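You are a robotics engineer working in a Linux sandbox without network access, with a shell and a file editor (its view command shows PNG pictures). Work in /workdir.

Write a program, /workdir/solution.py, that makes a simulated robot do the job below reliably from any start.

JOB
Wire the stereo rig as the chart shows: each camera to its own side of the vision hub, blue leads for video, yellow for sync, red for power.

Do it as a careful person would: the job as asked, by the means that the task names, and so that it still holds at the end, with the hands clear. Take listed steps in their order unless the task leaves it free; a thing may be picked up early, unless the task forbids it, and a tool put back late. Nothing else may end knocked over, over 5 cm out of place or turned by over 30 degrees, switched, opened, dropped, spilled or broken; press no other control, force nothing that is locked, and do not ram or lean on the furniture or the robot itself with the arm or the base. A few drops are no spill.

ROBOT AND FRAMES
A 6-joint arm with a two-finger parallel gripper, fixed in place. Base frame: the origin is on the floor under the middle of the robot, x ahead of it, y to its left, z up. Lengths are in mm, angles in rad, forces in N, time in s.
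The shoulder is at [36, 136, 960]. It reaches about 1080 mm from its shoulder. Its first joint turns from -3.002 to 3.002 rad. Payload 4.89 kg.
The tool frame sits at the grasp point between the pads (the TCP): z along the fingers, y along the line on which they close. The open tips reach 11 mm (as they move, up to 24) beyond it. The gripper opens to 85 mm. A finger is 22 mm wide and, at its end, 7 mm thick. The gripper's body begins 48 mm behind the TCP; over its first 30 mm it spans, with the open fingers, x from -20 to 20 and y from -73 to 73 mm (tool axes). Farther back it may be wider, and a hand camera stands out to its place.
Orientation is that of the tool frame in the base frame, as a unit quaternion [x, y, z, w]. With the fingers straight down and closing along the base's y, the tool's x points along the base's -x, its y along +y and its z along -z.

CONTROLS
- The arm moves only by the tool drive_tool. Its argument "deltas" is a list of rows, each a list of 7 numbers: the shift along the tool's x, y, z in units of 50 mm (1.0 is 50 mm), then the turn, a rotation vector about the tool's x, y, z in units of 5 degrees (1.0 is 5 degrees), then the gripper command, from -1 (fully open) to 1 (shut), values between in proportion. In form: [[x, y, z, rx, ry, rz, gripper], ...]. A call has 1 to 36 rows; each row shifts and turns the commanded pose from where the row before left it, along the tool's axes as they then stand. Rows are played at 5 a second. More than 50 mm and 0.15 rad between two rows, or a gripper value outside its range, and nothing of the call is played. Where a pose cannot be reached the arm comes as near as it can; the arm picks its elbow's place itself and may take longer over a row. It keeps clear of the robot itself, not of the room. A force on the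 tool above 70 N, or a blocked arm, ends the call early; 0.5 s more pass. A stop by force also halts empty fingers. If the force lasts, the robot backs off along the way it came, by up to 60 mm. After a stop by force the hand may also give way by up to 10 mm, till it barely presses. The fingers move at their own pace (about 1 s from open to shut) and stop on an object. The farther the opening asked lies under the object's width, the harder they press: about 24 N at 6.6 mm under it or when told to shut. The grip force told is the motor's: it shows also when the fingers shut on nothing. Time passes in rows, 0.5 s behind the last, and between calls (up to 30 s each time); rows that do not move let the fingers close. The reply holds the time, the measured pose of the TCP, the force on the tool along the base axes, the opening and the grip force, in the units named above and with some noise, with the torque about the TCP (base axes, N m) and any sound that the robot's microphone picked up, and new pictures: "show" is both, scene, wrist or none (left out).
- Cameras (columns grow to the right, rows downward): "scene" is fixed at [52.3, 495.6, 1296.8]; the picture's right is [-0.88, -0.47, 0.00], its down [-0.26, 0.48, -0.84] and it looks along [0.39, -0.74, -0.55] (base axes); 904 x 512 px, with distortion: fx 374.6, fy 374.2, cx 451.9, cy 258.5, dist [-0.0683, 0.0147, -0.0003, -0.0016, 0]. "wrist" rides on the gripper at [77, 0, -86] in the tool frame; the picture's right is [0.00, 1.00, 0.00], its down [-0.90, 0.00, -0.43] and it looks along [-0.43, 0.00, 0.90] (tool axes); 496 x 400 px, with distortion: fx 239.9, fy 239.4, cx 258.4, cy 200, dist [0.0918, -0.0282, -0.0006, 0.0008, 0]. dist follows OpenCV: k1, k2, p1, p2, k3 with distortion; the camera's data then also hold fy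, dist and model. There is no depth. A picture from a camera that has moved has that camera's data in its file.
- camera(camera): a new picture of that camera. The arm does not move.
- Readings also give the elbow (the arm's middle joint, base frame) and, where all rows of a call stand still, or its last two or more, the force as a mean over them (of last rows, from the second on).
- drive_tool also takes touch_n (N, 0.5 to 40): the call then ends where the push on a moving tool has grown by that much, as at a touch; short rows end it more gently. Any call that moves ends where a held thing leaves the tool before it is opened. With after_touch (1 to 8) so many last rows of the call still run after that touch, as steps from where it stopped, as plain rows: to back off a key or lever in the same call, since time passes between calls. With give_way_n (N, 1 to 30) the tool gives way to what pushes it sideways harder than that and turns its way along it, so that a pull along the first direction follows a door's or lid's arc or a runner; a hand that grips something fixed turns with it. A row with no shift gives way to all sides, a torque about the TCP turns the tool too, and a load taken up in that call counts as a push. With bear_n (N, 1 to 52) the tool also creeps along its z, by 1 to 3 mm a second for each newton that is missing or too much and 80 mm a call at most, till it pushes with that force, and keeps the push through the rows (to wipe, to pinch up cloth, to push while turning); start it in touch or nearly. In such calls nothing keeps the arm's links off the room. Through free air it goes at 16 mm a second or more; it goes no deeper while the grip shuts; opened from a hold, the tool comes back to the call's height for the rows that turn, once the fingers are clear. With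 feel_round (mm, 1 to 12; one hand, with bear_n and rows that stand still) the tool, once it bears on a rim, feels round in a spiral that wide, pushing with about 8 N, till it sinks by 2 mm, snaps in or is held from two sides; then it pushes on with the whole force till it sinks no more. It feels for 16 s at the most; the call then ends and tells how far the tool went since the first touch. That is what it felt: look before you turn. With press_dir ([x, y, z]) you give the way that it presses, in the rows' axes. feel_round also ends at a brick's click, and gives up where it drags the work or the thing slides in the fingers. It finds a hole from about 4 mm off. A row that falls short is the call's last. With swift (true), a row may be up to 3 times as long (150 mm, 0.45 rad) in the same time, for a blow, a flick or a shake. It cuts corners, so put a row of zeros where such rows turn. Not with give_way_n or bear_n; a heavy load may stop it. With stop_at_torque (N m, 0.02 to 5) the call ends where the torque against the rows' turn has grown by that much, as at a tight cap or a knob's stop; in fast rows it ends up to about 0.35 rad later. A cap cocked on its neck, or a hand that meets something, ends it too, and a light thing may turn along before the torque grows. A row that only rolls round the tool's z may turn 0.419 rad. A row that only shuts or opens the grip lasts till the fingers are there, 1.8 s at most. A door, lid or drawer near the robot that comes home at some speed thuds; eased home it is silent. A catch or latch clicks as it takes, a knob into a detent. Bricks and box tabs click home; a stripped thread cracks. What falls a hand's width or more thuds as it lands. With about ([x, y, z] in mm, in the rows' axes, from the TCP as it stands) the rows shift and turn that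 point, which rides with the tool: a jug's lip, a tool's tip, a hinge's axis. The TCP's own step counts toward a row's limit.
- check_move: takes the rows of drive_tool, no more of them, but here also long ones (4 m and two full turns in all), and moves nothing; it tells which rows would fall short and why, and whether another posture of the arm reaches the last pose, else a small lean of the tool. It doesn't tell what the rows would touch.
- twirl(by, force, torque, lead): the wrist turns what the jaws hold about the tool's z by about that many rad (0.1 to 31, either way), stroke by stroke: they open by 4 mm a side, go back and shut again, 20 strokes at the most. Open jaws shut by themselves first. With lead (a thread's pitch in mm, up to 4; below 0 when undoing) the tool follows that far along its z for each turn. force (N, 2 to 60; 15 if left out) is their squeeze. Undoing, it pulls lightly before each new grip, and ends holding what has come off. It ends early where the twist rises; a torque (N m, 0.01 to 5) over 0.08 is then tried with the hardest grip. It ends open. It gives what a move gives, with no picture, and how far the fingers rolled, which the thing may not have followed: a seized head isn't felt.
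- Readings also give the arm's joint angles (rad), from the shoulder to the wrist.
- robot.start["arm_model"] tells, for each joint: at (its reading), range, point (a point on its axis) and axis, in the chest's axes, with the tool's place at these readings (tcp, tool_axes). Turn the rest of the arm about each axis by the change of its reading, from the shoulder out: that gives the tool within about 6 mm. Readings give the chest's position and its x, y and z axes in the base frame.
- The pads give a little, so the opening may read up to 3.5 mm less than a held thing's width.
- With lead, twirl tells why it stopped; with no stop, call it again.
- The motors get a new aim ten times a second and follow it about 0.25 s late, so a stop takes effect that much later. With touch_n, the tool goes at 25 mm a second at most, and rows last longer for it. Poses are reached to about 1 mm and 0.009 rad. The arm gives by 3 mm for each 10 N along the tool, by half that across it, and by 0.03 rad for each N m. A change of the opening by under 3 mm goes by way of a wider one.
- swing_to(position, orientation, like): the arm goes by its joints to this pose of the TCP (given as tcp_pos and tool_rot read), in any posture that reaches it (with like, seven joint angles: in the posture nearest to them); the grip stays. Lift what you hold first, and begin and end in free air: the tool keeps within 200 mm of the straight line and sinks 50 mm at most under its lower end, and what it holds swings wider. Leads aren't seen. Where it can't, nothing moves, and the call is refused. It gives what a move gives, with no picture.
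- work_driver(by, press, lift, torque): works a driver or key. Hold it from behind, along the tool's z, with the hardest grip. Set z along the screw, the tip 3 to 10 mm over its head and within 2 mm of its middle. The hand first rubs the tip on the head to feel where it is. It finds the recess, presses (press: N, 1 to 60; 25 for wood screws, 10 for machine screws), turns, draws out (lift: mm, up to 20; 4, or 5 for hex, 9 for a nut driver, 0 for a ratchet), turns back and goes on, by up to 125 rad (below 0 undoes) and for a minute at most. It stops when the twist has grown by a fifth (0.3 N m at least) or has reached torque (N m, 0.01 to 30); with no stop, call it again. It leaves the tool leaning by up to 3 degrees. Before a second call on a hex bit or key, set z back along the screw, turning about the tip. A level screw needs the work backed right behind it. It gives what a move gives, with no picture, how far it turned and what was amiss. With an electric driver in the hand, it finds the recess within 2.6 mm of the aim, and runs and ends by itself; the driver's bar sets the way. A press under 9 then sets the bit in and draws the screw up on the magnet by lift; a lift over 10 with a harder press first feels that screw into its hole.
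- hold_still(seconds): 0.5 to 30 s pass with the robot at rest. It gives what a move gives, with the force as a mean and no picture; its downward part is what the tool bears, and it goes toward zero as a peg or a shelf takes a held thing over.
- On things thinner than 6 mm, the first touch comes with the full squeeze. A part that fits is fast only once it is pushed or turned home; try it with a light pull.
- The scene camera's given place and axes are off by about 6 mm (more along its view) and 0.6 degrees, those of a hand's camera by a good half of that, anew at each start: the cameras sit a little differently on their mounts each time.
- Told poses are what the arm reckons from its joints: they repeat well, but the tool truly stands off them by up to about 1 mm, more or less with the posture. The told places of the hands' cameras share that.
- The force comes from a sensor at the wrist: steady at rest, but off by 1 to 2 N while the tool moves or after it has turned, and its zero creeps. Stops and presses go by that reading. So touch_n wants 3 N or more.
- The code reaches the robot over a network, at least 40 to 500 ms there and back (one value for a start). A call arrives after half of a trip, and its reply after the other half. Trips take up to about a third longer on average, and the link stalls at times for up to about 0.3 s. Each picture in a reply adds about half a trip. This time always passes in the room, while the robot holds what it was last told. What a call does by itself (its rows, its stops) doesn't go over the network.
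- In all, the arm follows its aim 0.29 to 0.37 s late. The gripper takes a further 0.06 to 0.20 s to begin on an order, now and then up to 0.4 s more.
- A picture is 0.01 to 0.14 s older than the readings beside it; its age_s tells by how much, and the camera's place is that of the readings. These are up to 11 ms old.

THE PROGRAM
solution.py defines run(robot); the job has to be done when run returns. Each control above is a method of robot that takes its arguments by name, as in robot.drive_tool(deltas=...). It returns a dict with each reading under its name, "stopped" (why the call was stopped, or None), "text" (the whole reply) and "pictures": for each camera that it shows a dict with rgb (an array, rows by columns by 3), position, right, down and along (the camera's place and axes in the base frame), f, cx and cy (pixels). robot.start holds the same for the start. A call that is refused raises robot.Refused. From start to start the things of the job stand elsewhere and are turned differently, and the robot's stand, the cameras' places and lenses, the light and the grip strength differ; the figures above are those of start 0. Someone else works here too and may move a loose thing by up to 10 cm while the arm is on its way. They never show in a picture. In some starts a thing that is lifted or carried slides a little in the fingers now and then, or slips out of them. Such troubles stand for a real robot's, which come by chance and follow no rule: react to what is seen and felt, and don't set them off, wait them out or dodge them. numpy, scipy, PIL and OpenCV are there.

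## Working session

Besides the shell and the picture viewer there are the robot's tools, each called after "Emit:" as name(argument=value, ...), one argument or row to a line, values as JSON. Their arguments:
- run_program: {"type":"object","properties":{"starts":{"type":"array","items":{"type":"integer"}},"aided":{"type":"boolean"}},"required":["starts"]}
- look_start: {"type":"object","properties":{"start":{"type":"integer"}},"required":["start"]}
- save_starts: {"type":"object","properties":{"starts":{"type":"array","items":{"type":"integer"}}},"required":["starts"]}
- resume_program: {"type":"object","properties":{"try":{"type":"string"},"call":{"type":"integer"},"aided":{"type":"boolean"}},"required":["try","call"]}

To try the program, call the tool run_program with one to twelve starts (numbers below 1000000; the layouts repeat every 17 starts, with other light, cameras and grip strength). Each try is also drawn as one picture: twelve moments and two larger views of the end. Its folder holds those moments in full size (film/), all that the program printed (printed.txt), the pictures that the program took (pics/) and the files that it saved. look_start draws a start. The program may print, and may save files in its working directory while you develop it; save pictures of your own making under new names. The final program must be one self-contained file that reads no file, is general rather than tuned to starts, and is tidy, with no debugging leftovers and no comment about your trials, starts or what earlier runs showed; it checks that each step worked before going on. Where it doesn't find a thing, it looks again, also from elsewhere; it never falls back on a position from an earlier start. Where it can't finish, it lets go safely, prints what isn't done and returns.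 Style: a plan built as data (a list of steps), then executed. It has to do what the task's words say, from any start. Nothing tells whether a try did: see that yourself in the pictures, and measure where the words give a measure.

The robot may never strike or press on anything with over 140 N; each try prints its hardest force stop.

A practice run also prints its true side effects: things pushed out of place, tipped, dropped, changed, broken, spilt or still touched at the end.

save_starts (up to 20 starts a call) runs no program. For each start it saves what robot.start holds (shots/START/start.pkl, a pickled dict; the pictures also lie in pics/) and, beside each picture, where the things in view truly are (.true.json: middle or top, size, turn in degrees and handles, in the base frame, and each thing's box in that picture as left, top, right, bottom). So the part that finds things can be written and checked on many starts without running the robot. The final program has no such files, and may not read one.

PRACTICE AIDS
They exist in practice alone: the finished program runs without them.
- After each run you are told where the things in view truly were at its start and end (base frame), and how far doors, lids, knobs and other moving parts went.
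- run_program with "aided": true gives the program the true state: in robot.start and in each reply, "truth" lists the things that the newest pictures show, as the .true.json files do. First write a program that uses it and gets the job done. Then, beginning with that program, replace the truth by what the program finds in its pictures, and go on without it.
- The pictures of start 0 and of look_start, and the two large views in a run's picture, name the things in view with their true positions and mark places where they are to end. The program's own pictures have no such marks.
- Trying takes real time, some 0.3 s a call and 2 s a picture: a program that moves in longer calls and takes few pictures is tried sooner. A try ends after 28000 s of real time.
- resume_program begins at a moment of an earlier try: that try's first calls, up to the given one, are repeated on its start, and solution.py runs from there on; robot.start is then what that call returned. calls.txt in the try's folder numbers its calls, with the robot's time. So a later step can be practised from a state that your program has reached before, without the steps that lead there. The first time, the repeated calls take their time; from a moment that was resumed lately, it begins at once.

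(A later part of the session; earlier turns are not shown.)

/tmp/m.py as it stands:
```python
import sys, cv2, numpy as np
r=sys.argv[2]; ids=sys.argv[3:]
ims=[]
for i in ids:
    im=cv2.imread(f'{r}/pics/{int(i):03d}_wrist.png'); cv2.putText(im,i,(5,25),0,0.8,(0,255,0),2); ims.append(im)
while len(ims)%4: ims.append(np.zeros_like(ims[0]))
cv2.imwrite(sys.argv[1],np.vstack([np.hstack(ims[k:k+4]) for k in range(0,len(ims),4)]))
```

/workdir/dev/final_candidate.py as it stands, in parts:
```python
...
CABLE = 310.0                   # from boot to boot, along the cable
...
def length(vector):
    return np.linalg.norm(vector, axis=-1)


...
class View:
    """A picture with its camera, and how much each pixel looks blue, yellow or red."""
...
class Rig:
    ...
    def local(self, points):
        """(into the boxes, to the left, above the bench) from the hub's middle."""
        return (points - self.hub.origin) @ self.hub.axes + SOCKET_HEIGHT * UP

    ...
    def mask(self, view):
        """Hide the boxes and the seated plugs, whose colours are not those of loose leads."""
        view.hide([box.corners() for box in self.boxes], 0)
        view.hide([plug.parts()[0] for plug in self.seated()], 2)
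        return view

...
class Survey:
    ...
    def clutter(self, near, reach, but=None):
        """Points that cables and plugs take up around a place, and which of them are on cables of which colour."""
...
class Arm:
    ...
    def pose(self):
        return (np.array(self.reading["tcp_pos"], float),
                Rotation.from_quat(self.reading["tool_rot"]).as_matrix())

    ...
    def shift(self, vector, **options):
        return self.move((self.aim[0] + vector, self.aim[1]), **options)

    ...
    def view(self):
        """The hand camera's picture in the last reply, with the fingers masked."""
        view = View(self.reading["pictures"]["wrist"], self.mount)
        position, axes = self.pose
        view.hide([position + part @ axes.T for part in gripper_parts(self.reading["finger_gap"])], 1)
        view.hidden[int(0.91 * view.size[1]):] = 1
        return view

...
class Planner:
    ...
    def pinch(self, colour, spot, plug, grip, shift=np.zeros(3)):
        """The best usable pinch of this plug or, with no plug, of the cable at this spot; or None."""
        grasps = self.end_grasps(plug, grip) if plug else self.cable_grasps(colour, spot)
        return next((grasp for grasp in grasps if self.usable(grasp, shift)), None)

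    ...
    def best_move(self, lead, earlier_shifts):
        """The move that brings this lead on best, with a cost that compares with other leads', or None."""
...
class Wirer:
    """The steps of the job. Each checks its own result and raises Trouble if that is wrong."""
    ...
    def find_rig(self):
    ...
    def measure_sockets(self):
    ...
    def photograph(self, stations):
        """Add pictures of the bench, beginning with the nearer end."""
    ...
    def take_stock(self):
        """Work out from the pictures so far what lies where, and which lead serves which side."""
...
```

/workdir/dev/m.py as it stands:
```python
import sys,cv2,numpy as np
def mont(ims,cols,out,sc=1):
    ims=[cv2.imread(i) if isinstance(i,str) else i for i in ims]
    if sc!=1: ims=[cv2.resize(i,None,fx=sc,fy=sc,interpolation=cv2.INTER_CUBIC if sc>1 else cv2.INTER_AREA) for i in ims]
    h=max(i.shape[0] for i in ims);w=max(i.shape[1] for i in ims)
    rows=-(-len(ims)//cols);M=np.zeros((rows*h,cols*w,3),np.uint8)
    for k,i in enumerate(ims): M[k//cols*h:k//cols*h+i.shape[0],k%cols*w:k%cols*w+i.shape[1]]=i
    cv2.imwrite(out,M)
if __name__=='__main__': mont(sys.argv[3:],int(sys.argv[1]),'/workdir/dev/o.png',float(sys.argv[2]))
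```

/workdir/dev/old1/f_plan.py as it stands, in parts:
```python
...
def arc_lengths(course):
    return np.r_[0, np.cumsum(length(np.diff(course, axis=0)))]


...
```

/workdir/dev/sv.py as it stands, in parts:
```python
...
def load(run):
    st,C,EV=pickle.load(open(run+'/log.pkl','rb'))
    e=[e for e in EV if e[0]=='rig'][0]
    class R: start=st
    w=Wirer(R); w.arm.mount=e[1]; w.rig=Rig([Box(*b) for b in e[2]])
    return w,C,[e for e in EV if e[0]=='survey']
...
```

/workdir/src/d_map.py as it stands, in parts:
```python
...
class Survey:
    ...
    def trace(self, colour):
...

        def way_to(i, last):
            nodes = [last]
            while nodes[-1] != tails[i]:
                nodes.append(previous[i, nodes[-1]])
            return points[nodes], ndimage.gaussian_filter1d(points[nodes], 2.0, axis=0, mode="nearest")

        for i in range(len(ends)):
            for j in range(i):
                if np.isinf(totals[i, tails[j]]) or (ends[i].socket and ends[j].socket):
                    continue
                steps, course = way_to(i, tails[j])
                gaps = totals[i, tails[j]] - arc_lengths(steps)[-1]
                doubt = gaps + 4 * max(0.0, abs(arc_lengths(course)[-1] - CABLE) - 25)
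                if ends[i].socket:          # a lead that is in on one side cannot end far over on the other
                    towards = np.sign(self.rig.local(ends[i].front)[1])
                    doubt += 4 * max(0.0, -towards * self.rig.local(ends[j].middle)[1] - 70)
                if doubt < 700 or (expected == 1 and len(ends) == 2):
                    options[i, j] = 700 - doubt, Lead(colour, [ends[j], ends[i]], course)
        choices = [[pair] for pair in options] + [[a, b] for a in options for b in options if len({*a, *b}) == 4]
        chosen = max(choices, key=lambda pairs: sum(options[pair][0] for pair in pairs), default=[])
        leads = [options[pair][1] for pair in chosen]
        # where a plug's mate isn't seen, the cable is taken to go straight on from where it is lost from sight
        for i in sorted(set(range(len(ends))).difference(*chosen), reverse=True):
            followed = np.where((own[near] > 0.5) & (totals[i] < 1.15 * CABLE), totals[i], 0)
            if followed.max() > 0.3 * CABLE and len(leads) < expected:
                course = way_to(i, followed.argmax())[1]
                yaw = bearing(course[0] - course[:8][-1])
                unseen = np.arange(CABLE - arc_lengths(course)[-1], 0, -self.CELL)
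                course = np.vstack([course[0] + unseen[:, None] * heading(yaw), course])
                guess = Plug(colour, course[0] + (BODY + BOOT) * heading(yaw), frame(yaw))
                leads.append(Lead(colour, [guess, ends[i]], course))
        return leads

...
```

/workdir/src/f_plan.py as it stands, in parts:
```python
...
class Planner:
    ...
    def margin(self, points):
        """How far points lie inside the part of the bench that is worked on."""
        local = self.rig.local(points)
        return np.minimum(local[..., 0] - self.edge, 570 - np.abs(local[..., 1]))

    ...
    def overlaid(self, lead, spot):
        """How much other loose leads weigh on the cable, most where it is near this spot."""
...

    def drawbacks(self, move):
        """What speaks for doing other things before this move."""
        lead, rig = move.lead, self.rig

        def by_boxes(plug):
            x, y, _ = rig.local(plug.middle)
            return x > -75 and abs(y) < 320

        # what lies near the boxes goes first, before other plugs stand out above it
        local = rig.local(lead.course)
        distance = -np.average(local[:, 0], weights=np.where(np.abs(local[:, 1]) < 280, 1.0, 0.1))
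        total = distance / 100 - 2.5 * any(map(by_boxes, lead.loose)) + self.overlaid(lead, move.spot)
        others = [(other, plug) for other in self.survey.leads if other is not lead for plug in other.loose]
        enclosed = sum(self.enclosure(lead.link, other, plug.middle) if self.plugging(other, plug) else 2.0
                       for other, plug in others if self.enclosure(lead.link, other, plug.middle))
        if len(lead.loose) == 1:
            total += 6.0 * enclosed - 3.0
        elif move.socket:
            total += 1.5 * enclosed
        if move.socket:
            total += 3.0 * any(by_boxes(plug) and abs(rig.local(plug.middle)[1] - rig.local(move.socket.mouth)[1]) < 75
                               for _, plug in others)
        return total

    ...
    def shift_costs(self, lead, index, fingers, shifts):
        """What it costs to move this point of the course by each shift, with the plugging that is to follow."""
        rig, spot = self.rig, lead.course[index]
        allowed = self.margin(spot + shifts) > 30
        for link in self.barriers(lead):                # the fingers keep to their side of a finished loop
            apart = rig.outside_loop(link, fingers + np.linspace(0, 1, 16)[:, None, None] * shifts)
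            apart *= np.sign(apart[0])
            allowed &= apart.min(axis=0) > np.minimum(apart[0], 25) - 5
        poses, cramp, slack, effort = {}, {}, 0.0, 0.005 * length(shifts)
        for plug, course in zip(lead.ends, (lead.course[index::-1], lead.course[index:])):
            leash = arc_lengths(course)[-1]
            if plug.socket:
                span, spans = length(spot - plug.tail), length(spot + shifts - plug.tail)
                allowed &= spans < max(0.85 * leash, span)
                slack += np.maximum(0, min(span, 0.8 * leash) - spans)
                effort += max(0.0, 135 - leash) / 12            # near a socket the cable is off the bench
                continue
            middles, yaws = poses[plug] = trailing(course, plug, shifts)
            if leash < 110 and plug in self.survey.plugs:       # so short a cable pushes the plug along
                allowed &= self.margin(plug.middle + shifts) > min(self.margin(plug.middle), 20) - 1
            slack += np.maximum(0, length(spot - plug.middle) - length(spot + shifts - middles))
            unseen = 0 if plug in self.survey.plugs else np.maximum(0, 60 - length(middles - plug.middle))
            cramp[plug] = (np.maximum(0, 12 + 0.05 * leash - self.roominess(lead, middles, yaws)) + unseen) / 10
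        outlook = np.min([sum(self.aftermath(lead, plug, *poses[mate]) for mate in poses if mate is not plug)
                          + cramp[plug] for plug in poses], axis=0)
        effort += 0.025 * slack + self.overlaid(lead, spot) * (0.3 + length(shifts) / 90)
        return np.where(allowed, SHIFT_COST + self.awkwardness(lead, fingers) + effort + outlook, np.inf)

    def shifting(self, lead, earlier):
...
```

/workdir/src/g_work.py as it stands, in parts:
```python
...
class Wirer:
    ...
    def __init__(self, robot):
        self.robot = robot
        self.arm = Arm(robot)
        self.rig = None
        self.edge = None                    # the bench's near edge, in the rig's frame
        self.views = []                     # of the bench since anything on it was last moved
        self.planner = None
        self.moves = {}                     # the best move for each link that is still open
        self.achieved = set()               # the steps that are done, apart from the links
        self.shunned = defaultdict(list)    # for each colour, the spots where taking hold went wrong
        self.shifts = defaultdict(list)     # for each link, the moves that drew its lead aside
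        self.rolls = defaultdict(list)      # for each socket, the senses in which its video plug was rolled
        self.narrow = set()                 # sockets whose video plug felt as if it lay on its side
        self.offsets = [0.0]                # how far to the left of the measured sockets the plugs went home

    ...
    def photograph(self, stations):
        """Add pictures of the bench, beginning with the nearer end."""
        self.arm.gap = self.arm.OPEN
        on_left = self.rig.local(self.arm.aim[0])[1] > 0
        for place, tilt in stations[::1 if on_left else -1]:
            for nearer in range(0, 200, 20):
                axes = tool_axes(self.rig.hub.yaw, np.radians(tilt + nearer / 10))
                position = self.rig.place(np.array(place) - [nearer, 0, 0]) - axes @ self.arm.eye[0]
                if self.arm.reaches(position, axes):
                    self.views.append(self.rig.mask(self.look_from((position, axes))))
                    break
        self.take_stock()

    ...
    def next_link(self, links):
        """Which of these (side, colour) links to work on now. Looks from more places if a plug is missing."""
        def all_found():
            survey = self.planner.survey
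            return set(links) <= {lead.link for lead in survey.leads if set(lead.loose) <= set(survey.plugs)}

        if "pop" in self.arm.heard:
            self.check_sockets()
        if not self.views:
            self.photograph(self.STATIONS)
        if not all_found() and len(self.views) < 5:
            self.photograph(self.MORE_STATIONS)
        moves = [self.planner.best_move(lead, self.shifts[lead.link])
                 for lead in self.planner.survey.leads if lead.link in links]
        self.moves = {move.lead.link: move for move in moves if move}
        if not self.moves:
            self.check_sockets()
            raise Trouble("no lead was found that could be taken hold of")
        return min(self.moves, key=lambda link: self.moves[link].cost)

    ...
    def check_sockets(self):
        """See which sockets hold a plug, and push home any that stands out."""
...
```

```bash
cd /workdir && cat > dev/p.py <<'E'
# offline replay from the pics of a run (no log needed)
import json, pickle, sys, time, types
from PIL import Image
exec(''.join(open('/workdir/src/'+f).read() for f in sorted(__import__('os').listdir('/workdir/src')) if f.endswith('.py')))
def pic(run,i):
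    d=json.load(open(f'{run}/pics/{i:03d}_wrist.json')); d['rgb']=np.array(Image.open(f'{run}/pics/{i:03d}_wrist.png').convert('RGB')); return d
def view_of(w,run,i,gap=85.0):
    p=pic(run,i); v=View(p)
    axes=v.axes@w.arm.eye[1].T; pos=v.position-axes@w.arm.eye[0]
    w.arm.reading=dict(tcp_pos=pos,tool_rot=Rotation.from_matrix(axes).as_quat(),finger_gap=gap,pictures={'wrist':p})
    return w.arm.view()
def setup(run,start,ids):
    robot=types.SimpleNamespace(start=pickle.load(open(f'/workdir/shots/{start}/start.pkl','rb')))
    w=Wirer(robot); ids=list(ids)
    w.look_from=lambda *a,**k: view_of(w,run,ids.pop(0))
    w.arm.look=w.look_from
    w.find_rig(); w.measure_sockets(); w.photograph(w.STATIONS)
    return w,ids
E
cat > /tmp/t.py <<'E'
exec(open('/workdir/dev/p.py').read())
run='runs/023_start204'
w,ids=setup(run,204,[1,2,4,5,7,8,10,11,13,14,16,17,28,30]); print(ids,w.edge,w.rig.hub.origin,w.arm.mount)
for s in w.rig.sockets: s.filled = not (s.box.name=='left camera' and s.colour=='yellow')
for grp in ([447,448,449,450,451],[455,456,457,458,459],[464,465,466,467,468],[472,473,474,475,476]):
    w.views=[w.rig.mask(view_of(w,run,i)) for i in grp]; w.take_stock(); sv=w.planner.survey
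    print(grp,[(p.colour,w.rig.local(p.middle).round()) for p in sv.plugs])
    for l in sv.leads:
        print(' ',l.link,w.rig.local(l.course[::15])[:,:2].round().tolist())
        m=w.planner.best_move(l,[]); print('   ',m and (m.cost,w.rig.local(m.spot).round(),m.shift))
E
python /tmp/t.py
```

```text
[17, 28, 30] -246.0 [779.45778397 101.21006093 780.78637781] [-2.11779391e+00 -1.47163922e+00 -5.91023070e-01 -1.00548367e-03
 -1.00350087e-03 -1.70486588e-03]
[447, 448, 449, 450, 451] []
  ('left', 'yellow') [[-212.0, -62.0], [-182.0, -60.0], [-152.0, -58.0], [-122.0, -56.0], [-92.0, -54.0], [-64.0, -45.0], [-34.0, -35.0], [-5.0, -22.0], [-10.0, 6.0], [-33.0, 30.0], [-39.0, 56.0]]
    None
[455, 456, 457, 458, 459] []
  ('left', 'yellow') [[-206.0, -90.0], [-177.0, -82.0], [-149.0, -74.0], [-120.0, -66.0], [-91.0, -57.0], [-64.0, -45.0], [-34.0, -34.0], [-5.0, -22.0], [-8.0, 6.0], [-31.0, 28.0], [-40.0, 55.0]]
    None
[464, 465, 466, 467, 468] []
  ('left', 'yellow') [[-168.0, -15.0], [-139.0, -25.0], [-111.0, -36.0], [-83.0, -46.0], [-55.0, -56.0], [-28.0, -67.0], [-2.0, -62.0], [-2.0, -32.0], [-5.0, -2.0], [-28.0, 22.0], [-41.0, 52.0]]
    None
[472, 473, 474, 475, 476] []
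  ('left', 'yellow') [[-317.0, 76.0], [-288.0, 84.0], [-259.0, 92.0], [-230.0, 100.0], [-204.0, 107.0], [-174.0, 115.0], [-144.0, 119.0], [-114.0, 116.0], [-84.0, 98.0], [-62.0, 68.0]]
    (np.float64(4.556722322987131), array([-228.,  100.,    3.]), array([  76.87276008, -184.63634192,    0.        ]))
```

```bash
cd /workdir; python /tmp/m.py /tmp/m1.png runs/023_start204 14 17 30 34 54 57 61 73 77 78 88 108 109 120 121 132 134 135 138 151
```

```text
(no output)
```

View /tmp/m1.png

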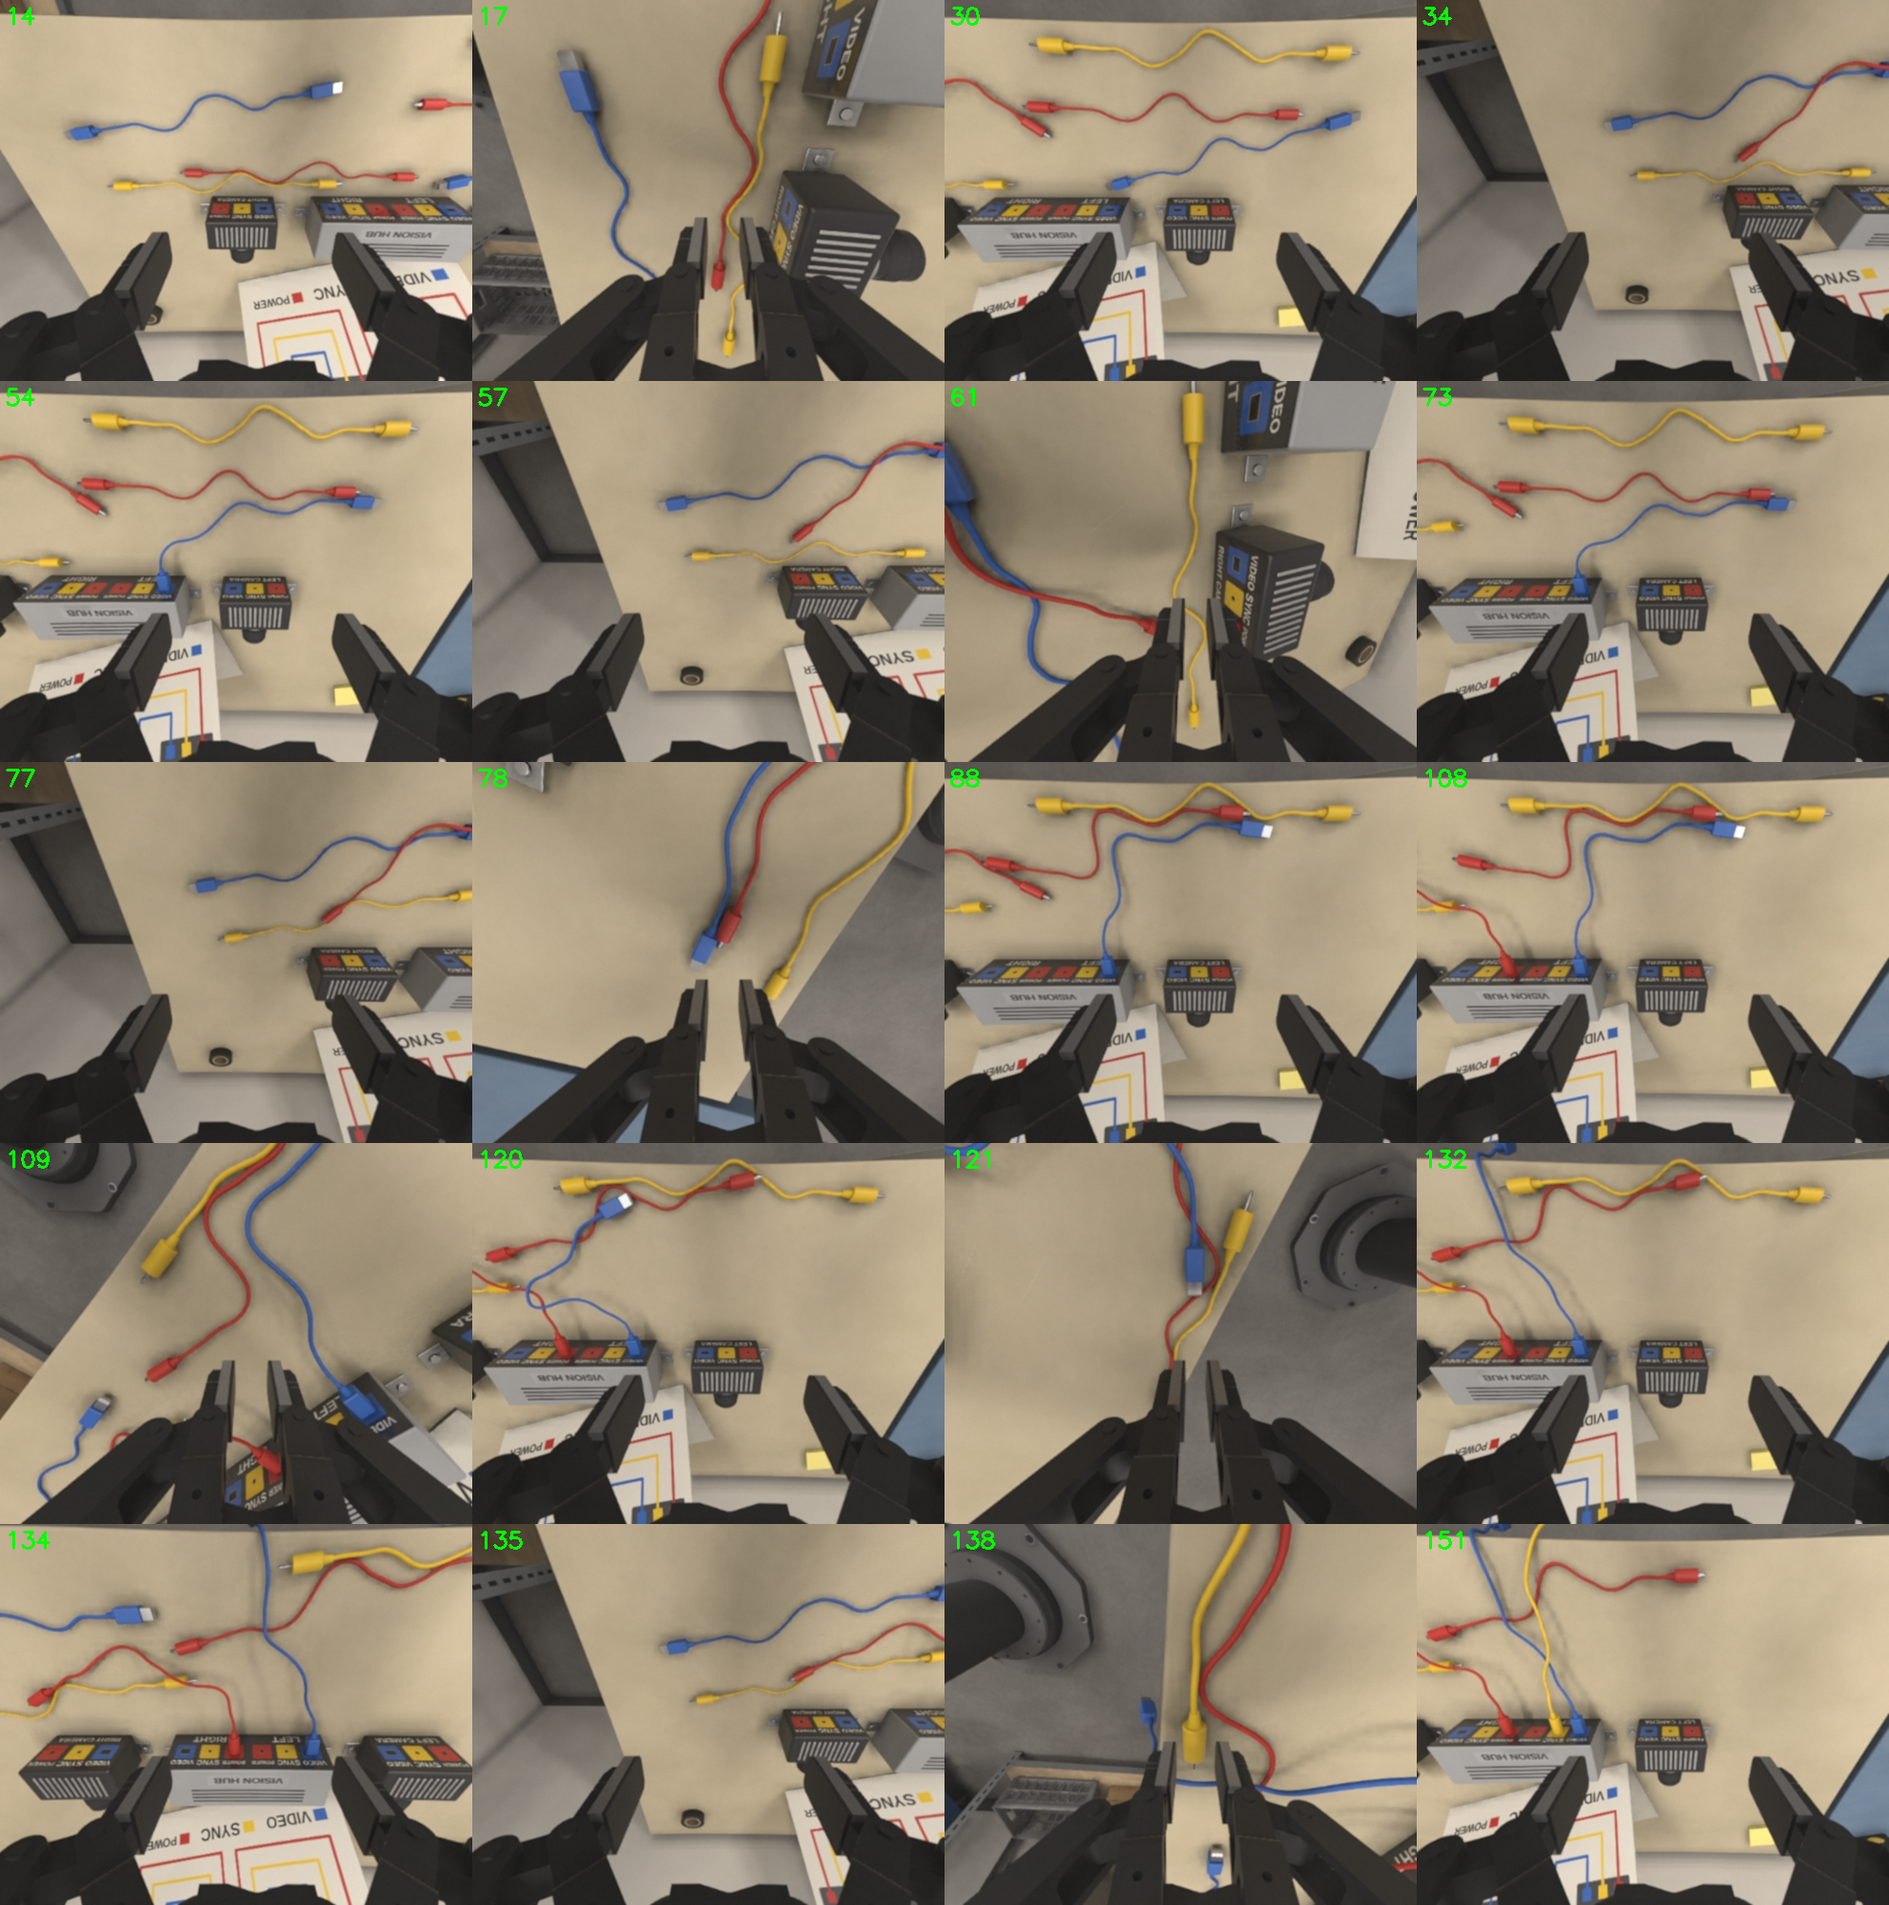

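```bash
cd /workdir && cat > /tmp/t.py <<'E'
exec(open('/workdir/dev/p.py').read())
run='runs/023_start204'
w,ids=setup(run,204,[1,2,4,5,7,8,10,11,13,14,16])
L=lambda p: w.rig.local(p)[:2].round().astype(int).tolist()
def state(filled,grp):
    for s in w.rig.sockets: s.filled=(s.box.name[0],s.side[0],s.colour[0]) in [tuple(f) for f in filled]
    w.views=[w.rig.mask(view_of(w,run,i)) for i in grp]; w.take_stock(); sv=w.planner.survey
    print(grp,[(p.colour[0],L(p.middle)) for p in sv.plugs])
    for l in sv.leads:
        m=w.planner.best_move(l,[])
        print('  ',l.link,[L(e.middle) for e in l.ends],m and (round(m.cost,2),L(m.spot),'plug' if m.socket else (m.grip,(m.shift@w.rig.hub.axes).round().tolist()),round(m.grasp.crowding,2)))
state(['hlb'],[72,73,74,76,77])
state(['hlb','hrr'],[106,108])
state(['hlb','hrr'],[119,120])
state(['hlb','hrr'],[131,132,133,134,135])
E
python /tmp/t.py; grep -c "" runs/02[02]_start*/printed.txt | head -3; sed -n 1,60p dev/wrap.py
```

```text
[72, 73, 74, 76, 77] [('y', [-221, 59]), ('r', [-151, 18]), ('r', [-124, 0]), ('y', [-94, -95]), ('y', [-212, 396]), ('r', [-142, 354]), ('b', [-128, 382]), ('b', [-112, -462]), ('r', [-64, -273]), ('y', [-22, -426])]
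   ('left', 'blue') [[-128, 382], [-13, 90]] (np.float64(1.31), [-115, 294], (None, [-85.0, -85.0, 0.0]), np.float64(0.0))
   ('right', 'blue') [[-157, -122], [-112, -462]] (np.float64(8.08), [-161, -234], (None, [83.0, -34.0, 0.0]), np.float64(0.0))
   ('left', 'yellow') [[-221, 59], [-212, 396]] (np.float64(2.18), [-221, 59], 'plug', 0.0)
   ('right', 'yellow') [[-94, -95], [-22, -426]] (np.float64(4.7), [-94, -95], 'plug', 0.0)
   ('left', 'red') [[-151, 18], [-142, 354]] (np.float64(2.3), [-151, 18], 'plug', 0.0)
   ('right', 'red') [[-124, 0], [-64, -273]] (np.float64(1.68), [-64, -273], 'plug', 0.0)
[106, 108] [('r', [-216, 271]), ('b', [-174, -129]), ('b', [-199, 297]), ('y', [-221, 57]), ('r', [-68, -274]), ('y', [-212, 396]), ('y', [-93, -94]), ('r', [-156, -31]), ('b', [-112, -463]), ('y', [-22, -427])]
   ('right', 'blue') [[-174, -129], [-112, -463]] (np.float64(4.6), [-174, -129], 'plug', 0.0)
   ('left', 'blue') [[-199, 297], [-13, 90]] (np.float64(1.77), [-185, 126], (None, [59.0, -143.0, 0.0]), np.float64(0.0))
   ('left', 'yellow') [[-221, 57], [-212, 396]] (np.float64(3.23), [-221, 57], 'plug', 0.0)
   ('right', 'yellow') [[-93, -94], [-22, -427]] (np.float64(3.46), [-81, -156], (None, [-111.0, 46.0, 0.0]), np.float64(0.0))
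   ('left', 'red') [[-216, 271], [-156, -31]] (np.float64(2.84), [-156, -31], 'plug', 0.0)
   ('right', 'red') [[-68, -274], [-13, -20]] (np.float64(9.41), [-83, -252], (40.3, [-28.0, -11.0, 0.0]), np.float64(0.03))
[119, 120] [('r', [-229, 249]), ('b', [-174, -129]), ('y', [-222, 54]), ('y', [-212, 393]), ('r', [-69, -274]), ('r', [-141, -70]), ('y', [-94, -94]), ('b', [-199, 87]), ('b', [-112, -463]), ('y', [-22, -427])]
   ('right', 'blue') [[-174, -129], [-112, -463]] (np.float64(4.61), [-174, -129], 'plug', 0.0)
   ('left', 'blue') [[-199, 87], [-13, 90]] (np.float64(1.05), [-188, 63], (40.3, [-0.0, -120.0, 0.0]), np.float64(0.69))
   ('left', 'yellow') [[-222, 54], [-212, 393]] (np.float64(2.29), [-222, 54], 'plug', np.float64(0.0))
   ('right', 'yellow') [[-94, -94], [-22, -427]] (np.float64(3.39), [-81, -156], (None, [-111.0, 46.0, 0.0]), np.float64(0.0))
   ('left', 'red') [[-229, 249], [-141, -70]] (np.float64(4.59), [-141, -70], 'plug', 0.0)
   ('right', 'red') [[-69, -274], [-13, -20]] (np.float64(9.38), [-83, -251], (40.3, [-30.0, 0.0, 0.0]), np.float64(0.0))
[131, 132, 133, 134, 135] [('y', [-221, 55]), ('r', [-141, -72]), ('y', [-212, 393]), ('r', [-229, 249]), ('b', [-175, -129]), ('r', [-69, -274]), ('b', [-112, -462]), ('y', [-94, -94]), ('y', [-22, -426])]
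   ('right', 'blue') [[-175, -129], [-112, -462]] (np.float64(4.61), [-175, -129], 'plug', 0.0)
   ('left', 'blue') [[-257, -92], [-13, 90]] (np.float64(2.81), [-190, 18], (None, [120.0, -0.0, 0.0]), np.float64(0.0))
   ('left', 'yellow') [[-221, 55], [-212, 393]] (np.float64(2.69), [-221, 55], 'plug', np.float64(0.4))
   ('right', 'yellow') [[-94, -94], [-22, -426]] (np.float64(3.39), [-82, -156], (None, [-111.0, 46.0, 0.0]), np.float64(0.0))
   ('left', 'red') [[-141, -72], [-229, 249]] (np.float64(3.86), [-141, -72], 'plug', 0.0)
   ('right', 'red') [[-69, -274], [-13, -20]] (np.float64(9.46), [-83, -251], (40.3, [-30.0, 0.0, 0.0]), np.float64(0.03))
runs/020_start100/printed.txt:1
runs/020_start101/printed.txt:1
runs/020_start102/printed.txt:1


# ---- development logging
import pickle, time, traceback
_L=[]; _EV=[]; _CALLS=[]; _W=[]
def _log(*a):
    _L.append(f"[{len(_CALLS)} {_W[0].arm.reading['t'] if _W else 0:.0f}s] "+' '.join(str(x) for x in a))
def _pl(w,p): return f"{p.colour[0]}{w.rig.local(p.middle).round().astype(int).tolist()}@{np.degrees(wrap(p.yaw-w.rig.hub.yaw)):.0f}"
def _wrap(cls,name,before=None,after=None,failed=None):
    f=getattr(cls,name)
    def g(s,*a,**k):
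        if before: before(s,*a,**k)
        try: r=f(s,*a,**k)
        except Trouble as t:
            if failed: failed(s,*a,**k)
            if not getattr(t,'seen',0): t.seen=1; _log('  TROUBLE',name,t,'gap',s.arm.reading['finger_gap'])
            raise
        if after: after(s,r,*a,**k)
        return r
    setattr(cls,name,g)
_fit=fit_plug
def fit_plug(plug,views,spread,*a,**k):
    r=_fit(plug,views,spread,*a,**k)
    if len(views)==2 and _W and spread[2]: _log('  fit2',((r[0].middle-plug.middle)@plug.axes).round(1),'pitch %.1f yaw %.1f off %.2f'%(np.degrees(r[0].axes[2,0]),np.degrees(wrap(r[0].yaw-plug.yaw)),r[1]))
    return r
_look=Arm.look
def _lk(s,*a,**k):
    v=_look(s,*a,**k); v.call=len(_CALLS)-1; return v
Arm.look=_lk
def _stock(w,r):
    sv=w.planner.survey
    _EV.append(('survey',len(_CALLS),[v.call for v in w.views],[s.filled for s in w.rig.sockets]))
    n=12-sum(s.filled for s in w.rig.sockets)
    if len(sv.plugs)!=n or len(sv.leads)!=sum(not w.rig.linked(l) for l in LINKS) or any(p not in sv.plugs for l in sv.leads for p in l.loose): _log('  survey views',len(w.views),'plugs',len(sv.plugs),'of',n,'leads',[(l.side,l.colour) for l in sv.leads])
_wrap(Wirer,'take_stock',after=_stock)
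_wrap(Wirer,'measure_sockets',after=lambda w,r:(_log('rig',w.rig.hub.origin.round(1),w.arm.mount.round(3)),_EV.append(('rig',w.arm.mount,[(b.name,b.origin,b.yaw) for b in w.rig.boxes]))))
def _mv(w,m):
    if m.socket: return 'PLUG %.1f %s -> %s tilt %.0f gap %.0f mate %s'%(m.cost,_pl(w,m.plug),m.socket,np.degrees(np.arccos(-m.grasp.axes[2,2])),m.grasp.gap,_pl(w,m.lead.mate(m.plug)))
    return 'SHIFT %.1f %s %s at %s by %s lean %.0f %s'%(m.cost,m.lead.side,('pin' if getattr(m,'grip',1)<0 else 'boot') if m.plug else 'cable',w.rig.local(m.spot)[:2].round(),(m.shift@w.rig.hub.axes)[:2].round(),np.degrees(np.arccos(min(1,-m.grasp.axes[2,2]))),' '.join(_pl(w,p) for p in m.lead.ends))
_wrap(Wirer,'connect',before=lambda w,s,c:_log(_mv(w,w.moves[s,c])))
_wrap(Wirer,'put_down',before=lambda w,*a:_log('  PUT DOWN'))
_wrap(Wirer,'roll_over',before=lambda w,*a:_log('  ROLL'))
_wrap(Wirer,'press_in',before=lambda w,p,s:_log('  PRESS',s))
_wrap(Wirer,'plugs_in',after=lambda w,r,b:_log('  seen',b.name,[p and round(float(length(p.front-s.mouth)),1) for s,p in r.items()]))
_wrap(Wirer,'pick',after=lambda w,r,*a:_EV.append(('pick',len(_CALLS)-1,r.colour,r.front,r.axes)))
_I=[0]
def _ins(w,h,s):
    o=''
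    for k,kw,rd in _CALLS[_I[0]+1:]:
        p=h.carried_by(np.array(rd['tcp_pos']),Rotation.from_quat(rd['tool_rot']).as_matrix())
        o+=f" {'FEEL' if 'feel_round' in kw else ''}{((p.front-s.mouth)@s.box.axes).round(1).tolist()}{'!' if rd['stopped'] else ''}F{np.array(rd['contact_force'])@s.box.axes[:,0]:.0f}{rd.get('heard','')}"
    _log('  insert',o[-400:])
_wrap(Wirer,'enter',before=lambda w,*a:_I.__setitem__(0,len(_CALLS)),failed=_ins)
_wrap(Wirer,'push_home',after=lambda w,r,h,s:_ins(w,h,s),failed=_ins)
for _n in ('let_go','inspect','next_link','take','find_rig','stand_clear'): _wrap(Wirer,_n)
_init=Wirer.__init__
def _in(s,r): _init(s,r); _W.append(s)
Wirer.__init__=_in
class _Robot:
    def __init__(s,r): s.r=r; s.start=r.start; s.Refused=r.Refused
```

```bash
cd /workdir && cat > /tmp/t2.py <<'E'
exec(open('/tmp/t.py').read().split("state(['hlb'],[72")[0])
for s in w.rig.sockets: s.filled=(s.box.name[0],s.side[0],s.colour[0])==('h','l','b')
w.views=[w.rig.mask(view_of(w,run,i)) for i in [72,73,74,76,77]]; w.take_stock()
l=[l for l in w.planner.survey.leads if l.link==('left','blue')][0]; m=w.planner.best_move(l,[])
v=w.rig.mask(view_of(w,run,78,18)); w.views.append(v); w.take_stock()
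print('cam',w.rig.local(v.position).round(),'tcp',w.rig.local(w.arm.pose[0]).round(), 'planned',L(m.spot))
cable = w.planner.survey.clutter(m.spot, 26)['blue']
spot = min(cable, key=lambda point: length(point - m.spot))
g=w.planner.pinch('blue',spot,None,None,m.shift); print(L(spot),g.crowding)
red=w.planner.survey.clutter(spot,44)['red']; print(length(red-spot).min())
E
python /tmp/t2.py; cat dev/t27.py dev/t28.py dev/sv.py; nproc
```

```text
cam [-110.  293.  208.] tcp [-140.  365.  121.] planned [-115, 294]
[-116, 294] 0.0
23.323807579381274
# python3 dev/t27.py srcdir out.pkl runs... : decisions and tracing at every first survey
import sys,pickle,glob
from multiprocessing import Pool
SRC=sys.argv[1]; OUT=sys.argv[2]; RUNS=sys.argv[3:]
_n=__name__; __name__='x'
exec(open('/workdir/dev/sv.py').read().replace("exec(open('/workdir/dev/lib.py').read())","exec(open('/workdir/dev/lib.py').read().replace('/workdir/src',SRC))")); exec(open('/workdir/dev/wrap.py').read())
def one(r):
    w,C,S=load(r); first={}; o={}
    for e in S: first.setdefault(e[2][0],e)
    for e in first.values():
        sv=restore(w,C,e); M=sorted(filter(None,[w.planner.best_move(l,w.shifts[l.link]) for l in sv.leads]),key=lambda m:m.cost)
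        o[r[5:],e[1]]=([(l.side,l.colour,sorted(_pl(w,p) for p in l.ends),round(arc_lengths(l.course)[-1])) for l in sv.leads], _mv(w,M[0]).replace('the ','').replace(' socket','').replace(', ',',').replace(' tilt 12','') if M else None)
    return o
R=[one(r) for r in RUNS]
pickle.dump({k:v for o in R for k,v in o.items()},open(OUT,'wb'))
import pickle,sys,re,numpy as np
a,b=(pickle.load(open(f,'rb')) for f in sys.argv[1:3]); n=0
for d in (a,b):
    L=np.array([l[3] for v in d.values() for l in v[0]]); print(len(d),len(L),'short',(L<270).sum(),'long',(L>370).sum(),'none',sum(v[1] is None for v in d.values()))
for k in a:
    pa,pb=(sorted(map(str,[l[:3] for l in d[k][0]])) for d in (a,b))
    if pa!=pb and not k[0].startswith('019_start3'): print(k,'PAIR',set(pa)-set(pb),set(pb)-set(pa))
    x,y=(re.sub(r'^(\w+) \S+',r'\1',d[k][1] or '') for d in (a,b))
    if x!=y and k[1]<330 and k[0] in sys.argv[3:]+[k[0]]*(not k[0].startswith('019')): print(k,(a[k][1] or '')[:60],'=>',(b[k][1] or '')[:100])
# python3 dev/sv.py run [from-to survey numbers] [scale] [cols]: bench maps of a run
exec(open('/workdir/dev/lib.py').read())
def load(run):
    st,C,EV=pickle.load(open(run+'/log.pkl','rb'))
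    e=[e for e in EV if e[0]=='rig'][0]
    class R: start=st
    w=Wirer(R); w.arm.mount=e[1]; w.rig=Rig([Box(*b) for b in e[2]])
    return w,C,[e for e in EV if e[0]=='survey']
def view_of(w,C,i):
    r=C[i][2]; v=View(r['pictures']['wrist'],w.arm.mount); pos=np.array(r['tcp_pos']); R=Rotation.from_quat(r['tool_rot']).as_matrix()
    v.hide([pos+p@R.T for p in gripper_parts(r['finger_gap'])],1); v.hidden[int(.91*v.size[1]):]=1; v.call=i; return v
def restore(w,C,e):
    for s,f in zip(w.rig.sockets,e[3]): s.filled=f
    w.views=[w.rig.mask(view_of(w,C,i)) for i in e[2]]; w.take_stock(); return w.planner.survey
if __name__=='__main__':
    w,C,S=load(sys.argv[1]); first={}
    for e in S: first.setdefault(e[2][0],e)
    S=list(first.values())
    if len(sys.argv)>2: a,b=map(int,sys.argv[2].split('-')); S=[e for e in S if a<=e[1]<=b]
    sc=int(sys.argv[3]) if len(sys.argv)>3 else 1; ims=[]
    for e in S:
        sv=restore(w,C,e); im,px=draw(sv,w.views,sc); im=np.ascontiguousarray(im[45*sc:215*sc,40*sc:-40*sc]); cv2.putText(im,str(e[1]),(4,20),0,.7,(255,255,255),2); ims.append(im)
    mont(ims,int(sys.argv[4]) if len(sys.argv)>4 else 3,'/workdir/dev/o.png')
2
```

```bash
cd /workdir && rm -rf dev/old4 && cp -r src dev/old4 && python - <<'E'
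import re
def sub(f,a,b):
    s=open(f).read(); assert s.count(a)==1,(f,a,s.count(a)); open(f,'w').write(s.replace(a,b))
sub('src/d_map.py','''        def way_to(i, last):
            nodes = [last]
            while nodes[-1] != tails[i]:
                nodes.append(previous[i, nodes[-1]])
            return points[nodes], ndimage.gaussian_filter1d(points[nodes], 2.0, axis=0, mode="nearest")
''','''        def way_to(i, start):
            """The course from a node to this end, and the toll for the gaps in it."""
            nodes = [start]
            while nodes[-1] != tails[i]:
                nodes.append(previous[i, nodes[-1]])
            return (ndimage.gaussian_filter1d(points[nodes], 2.0, axis=0, mode="nearest"),
                    totals[i, start] - arc_lengths(points[nodes])[-1])
''')
sub('src/d_map.py','''                steps, course = way_to(i, tails[j])
                gaps = totals[i, tails[j]] - arc_lengths(steps)[-1]
''','''                course, gaps = way_to(i, tails[j])
''')
sub('src/d_map.py','''            followed = np.where((own[near] > 0.5) & (totals[i] < 1.15 * CABLE), totals[i], 0)
            if followed.max() > 0.3 * CABLE and len(leads) < expected:
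                course = way_to(i, followed.argmax())[1]
''','''            followed = np.nonzero((own[near] > 0.5) & (totals[i] > 0.3 * CABLE) & (totals[i] < 1.15 * CABLE))[0]
            if len(followed) and len(leads) < expected:
                course, _ = max((way_to(i, start) for start in followed[::3]),
                                key=lambda way: arc_lengths(way[0])[-1] - 0.5 * way[1])
''')
sub('src/f_plan.py','''        effort += 0.025 * slack + self.overlaid(lead, spot) * (0.3 + length(shifts) / 90)
''','''        effort += 0.025 * slack + self.overlaid(lead, spot) * (0.3 + length(shifts) / 90)
        effort += np.maximum(0, self.nudging(lead, spot + shifts) - self.nudging(lead, spot[None]) / 2)
''')
sub('src/f_plan.py','''    def drawbacks(self, move):
''','''    def nudging(self, lead, spots):
        """The cost of bringing the lead to each spot, where it may push a loose one over the bench's edge."""
        brink = np.vstack([np.zeros((0, 3))] + [other.course[self.margin(other.course) < 45] for other
                                                in self.survey.leads if other is not lead and len(other.loose) == 2])
        return (50 - length(spots[:, None] - brink).min(axis=1, initial=50)) / 15

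    def drawbacks(self, move):
''')
sub('src/g_work.py','''            for nearer in range(0, 200, 20):
''','''            for nearer in range(30 * (self.misses % 3), 200, 20):
''')
sub('src/g_work.py','''        self.achieved = set() ''','''        self.misses = 0                     # surveys in a row that gave no move; the next is made from elsewhere
        self.achieved = set() ''')
sub('src/g_work.py','''        if not self.moves:
            self.check_sockets()
''','''        self.misses = 0 if self.moves else self.misses + 1
        if not self.moves:
            self.check_sockets()
''')
E
cat > /tmp/t3.py <<'E'
exec(open('/tmp/t.py').read())
al=[b+s+c for b,s in (('h','l'),('h','r'),('l','l'),('r','r')) for c in 'byr' if (b,c)!=('l','y')]
for grp in ([447,448,449,450,451],[455,456,457,458,459],[464,465,466,467,468],[472,473,474,475,476]):
    t=time.time(); state(al,grp); print(time.time()-t)
E
python /tmp/t3.py | sed 's/np.float64//g' | cut -c1-150
```

```text
[72, 73, 74, 76, 77] [('y', [-221, 59]), ('r', [-151, 18]), ('r', [-124, 0]), ('y', [-94, -95]), ('y', [-212, 396]), ('r', [-142, 354]), ('b', [-128, 
   ('left', 'blue') [[-128, 382], [-13, 90]] ((1.56), [-115, 294], (None, [65.0, 0.0, 0.0]), (0.0))
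   ('right', 'blue') [[-166, -113], [-112, -462]] ((7.57), [-118, -346], (None, [83.0, -34.0, 0.0]), (0.0))
   ('left', 'yellow') [[-221, 59], [-212, 396]] ((2.18), [-221, 59], 'plug', 0.0)
   ('right', 'yellow') [[-94, -95], [-22, -426]] ((1.7), [-94, -95], 'plug', 0.0)
   ('left', 'red') [[-151, 18], [-142, 354]] ((2.3), [-151, 18], 'plug', 0.0)
   ('right', 'red') [[-124, 0], [-64, -273]] ((1.68), [-64, -273], 'plug', 0.0)
[106, 108] [('r', [-216, 271]), ('b', [-174, -129]), ('b', [-199, 297]), ('y', [-221, 57]), ('r', [-68, -274]), ('y', [-212, 396]), ('y', [-93, -94]),
   ('right', 'blue') [[-174, -129], [-112, -463]] ((4.6), [-174, -129], 'plug', 0.0)
   ('left', 'blue') [[-199, 297], [-13, 90]] ((1.77), [-185, 126], (None, [59.0, -143.0, 0.0]), (0.0))
   ('left', 'yellow') [[-221, 57], [-212, 396]] ((3.23), [-221, 57], 'plug', 0.0)
   ('right', 'yellow') [[-93, -94], [-22, -427]] ((3.46), [-81, -156], (None, [-111.0, 46.0, 0.0]), (0.0))
   ('left', 'red') [[-216, 271], [-156, -31]] ((2.84), [-156, -31], 'plug', 0.0)
   ('right', 'red') [[-68, -274], [-13, -20]] ((9.41), [-83, -252], (40.3, [-28.0, -11.0, 0.0]), (0.03))
[119, 120] [('r', [-229, 249]), ('b', [-174, -129]), ('y', [-222, 54]), ('y', [-212, 393]), ('r', [-69, -274]), ('r', [-141, -70]), ('y', [-94, -94]),
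   ('right', 'blue') [[-174, -129], [-112, -463]] ((4.61), [-174, -129], 'plug', 0.0)
   ('left', 'blue') [[-199, 87], [-13, 90]] ((1.05), [-188, 63], (40.3, [-0.0, -120.0, 0.0]), (0.69))
   ('left', 'yellow') [[-222, 54], [-212, 393]] ((2.29), [-222, 54], 'plug', (0.0))
   ('right', 'yellow') [[-94, -94], [-22, -427]] ((3.39), [-81, -156], (None, [-111.0, 46.0, 0.0]), (0.0))
   ('left', 'red') [[-229, 249], [-141, -70]] ((4.59), [-141, -70], 'plug', 0.0)
   ('right', 'red') [[-69, -274], [-13, -20]] ((9.38), [-83, -251], (40.3, [-30.0, 0.0, 0.0]), (0.0))
[131, 132, 133, 134, 135] [('y', [-221, 55]), ('r', [-141, -72]), ('y', [-212, 393]), ('r', [-229, 249]), ('b', [-175, -129]), ('r', [-69, -274]), ('b
   ('right', 'blue') [[-175, -129], [-112, -462]] ((4.61), [-175, -129], 'plug', 0.0)
   ('left', 'blue') [[-266, -89], [-13, 90]] ((3.24), [-190, 18], (None, [111.0, 46.0, 0.0]), (0.0))
   ('left', 'yellow') [[-221, 55], [-212, 393]] ((2.69), [-221, 55], 'plug', (0.4))
   ('right', 'yellow') [[-94, -94], [-22, -426]] ((3.39), [-82, -156], (None, [-111.0, 46.0, 0.0]), (0.0))
   ('left', 'red') [[-141, -72], [-229, 249]] ((3.86), [-141, -72], 'plug', 0.0)
   ('right', 'red') [[-69, -274], [-13, -20]] ((9.46), [-83, -251], (40.3, [-30.0, 0.0, 0.0]), (0.03))
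[447, 448, 449, 450, 451] []
   ('left', 'yellow') [[-342, 77], [-13, 55]] ((4.49), [-227, 95], (None, [110.0, -110.0, 0.0]), (0.0))
0.5217771530151367
[455, 456, 457, 458, 459] []
   ('left', 'yellow') [[-334, 48], [-13, 55]] ((5.67), [-226, 98], (None, [110.0, -110.0, 0.0]), (0.0))
0.5412368774414062
[464, 465, 466, 467, 468] []
   ('left', 'yellow') [[-309, 81], [-13, 55]] ((4.0), [-208, 106], (None, [59.0, -143.0, 0.0]), (0.0))
0.4842700958251953
[472, 473, 474, 475, 476] []
   ('left', 'yellow') [[-341, 69], [-13, 55]] ((4.56), [-228, 100], (None, [77.0, -185.0, 0.0]), (0.0))
0.5424408912658691
```

```bash
cd /workdir; R="$(ls -d runs/020_* runs/021_* runs/022_*)"; export OMP_NUM_THREADS=1 OPENBLAS_NUM_THREADS=1; (python3 dev/t27.py /workdir/dev/old4 /tmp/a.pkl $R & python3 dev/t27.py /workdir/src /tmp/b.pkl $R; wait); python3 dev/t28.py /tmp/a.pkl /tmp/b.pkl | cut -c1-230
```

```text
Still running in the background as job /tmp/bash_jobs.1000/c36fae44117e (pid 7191).
```

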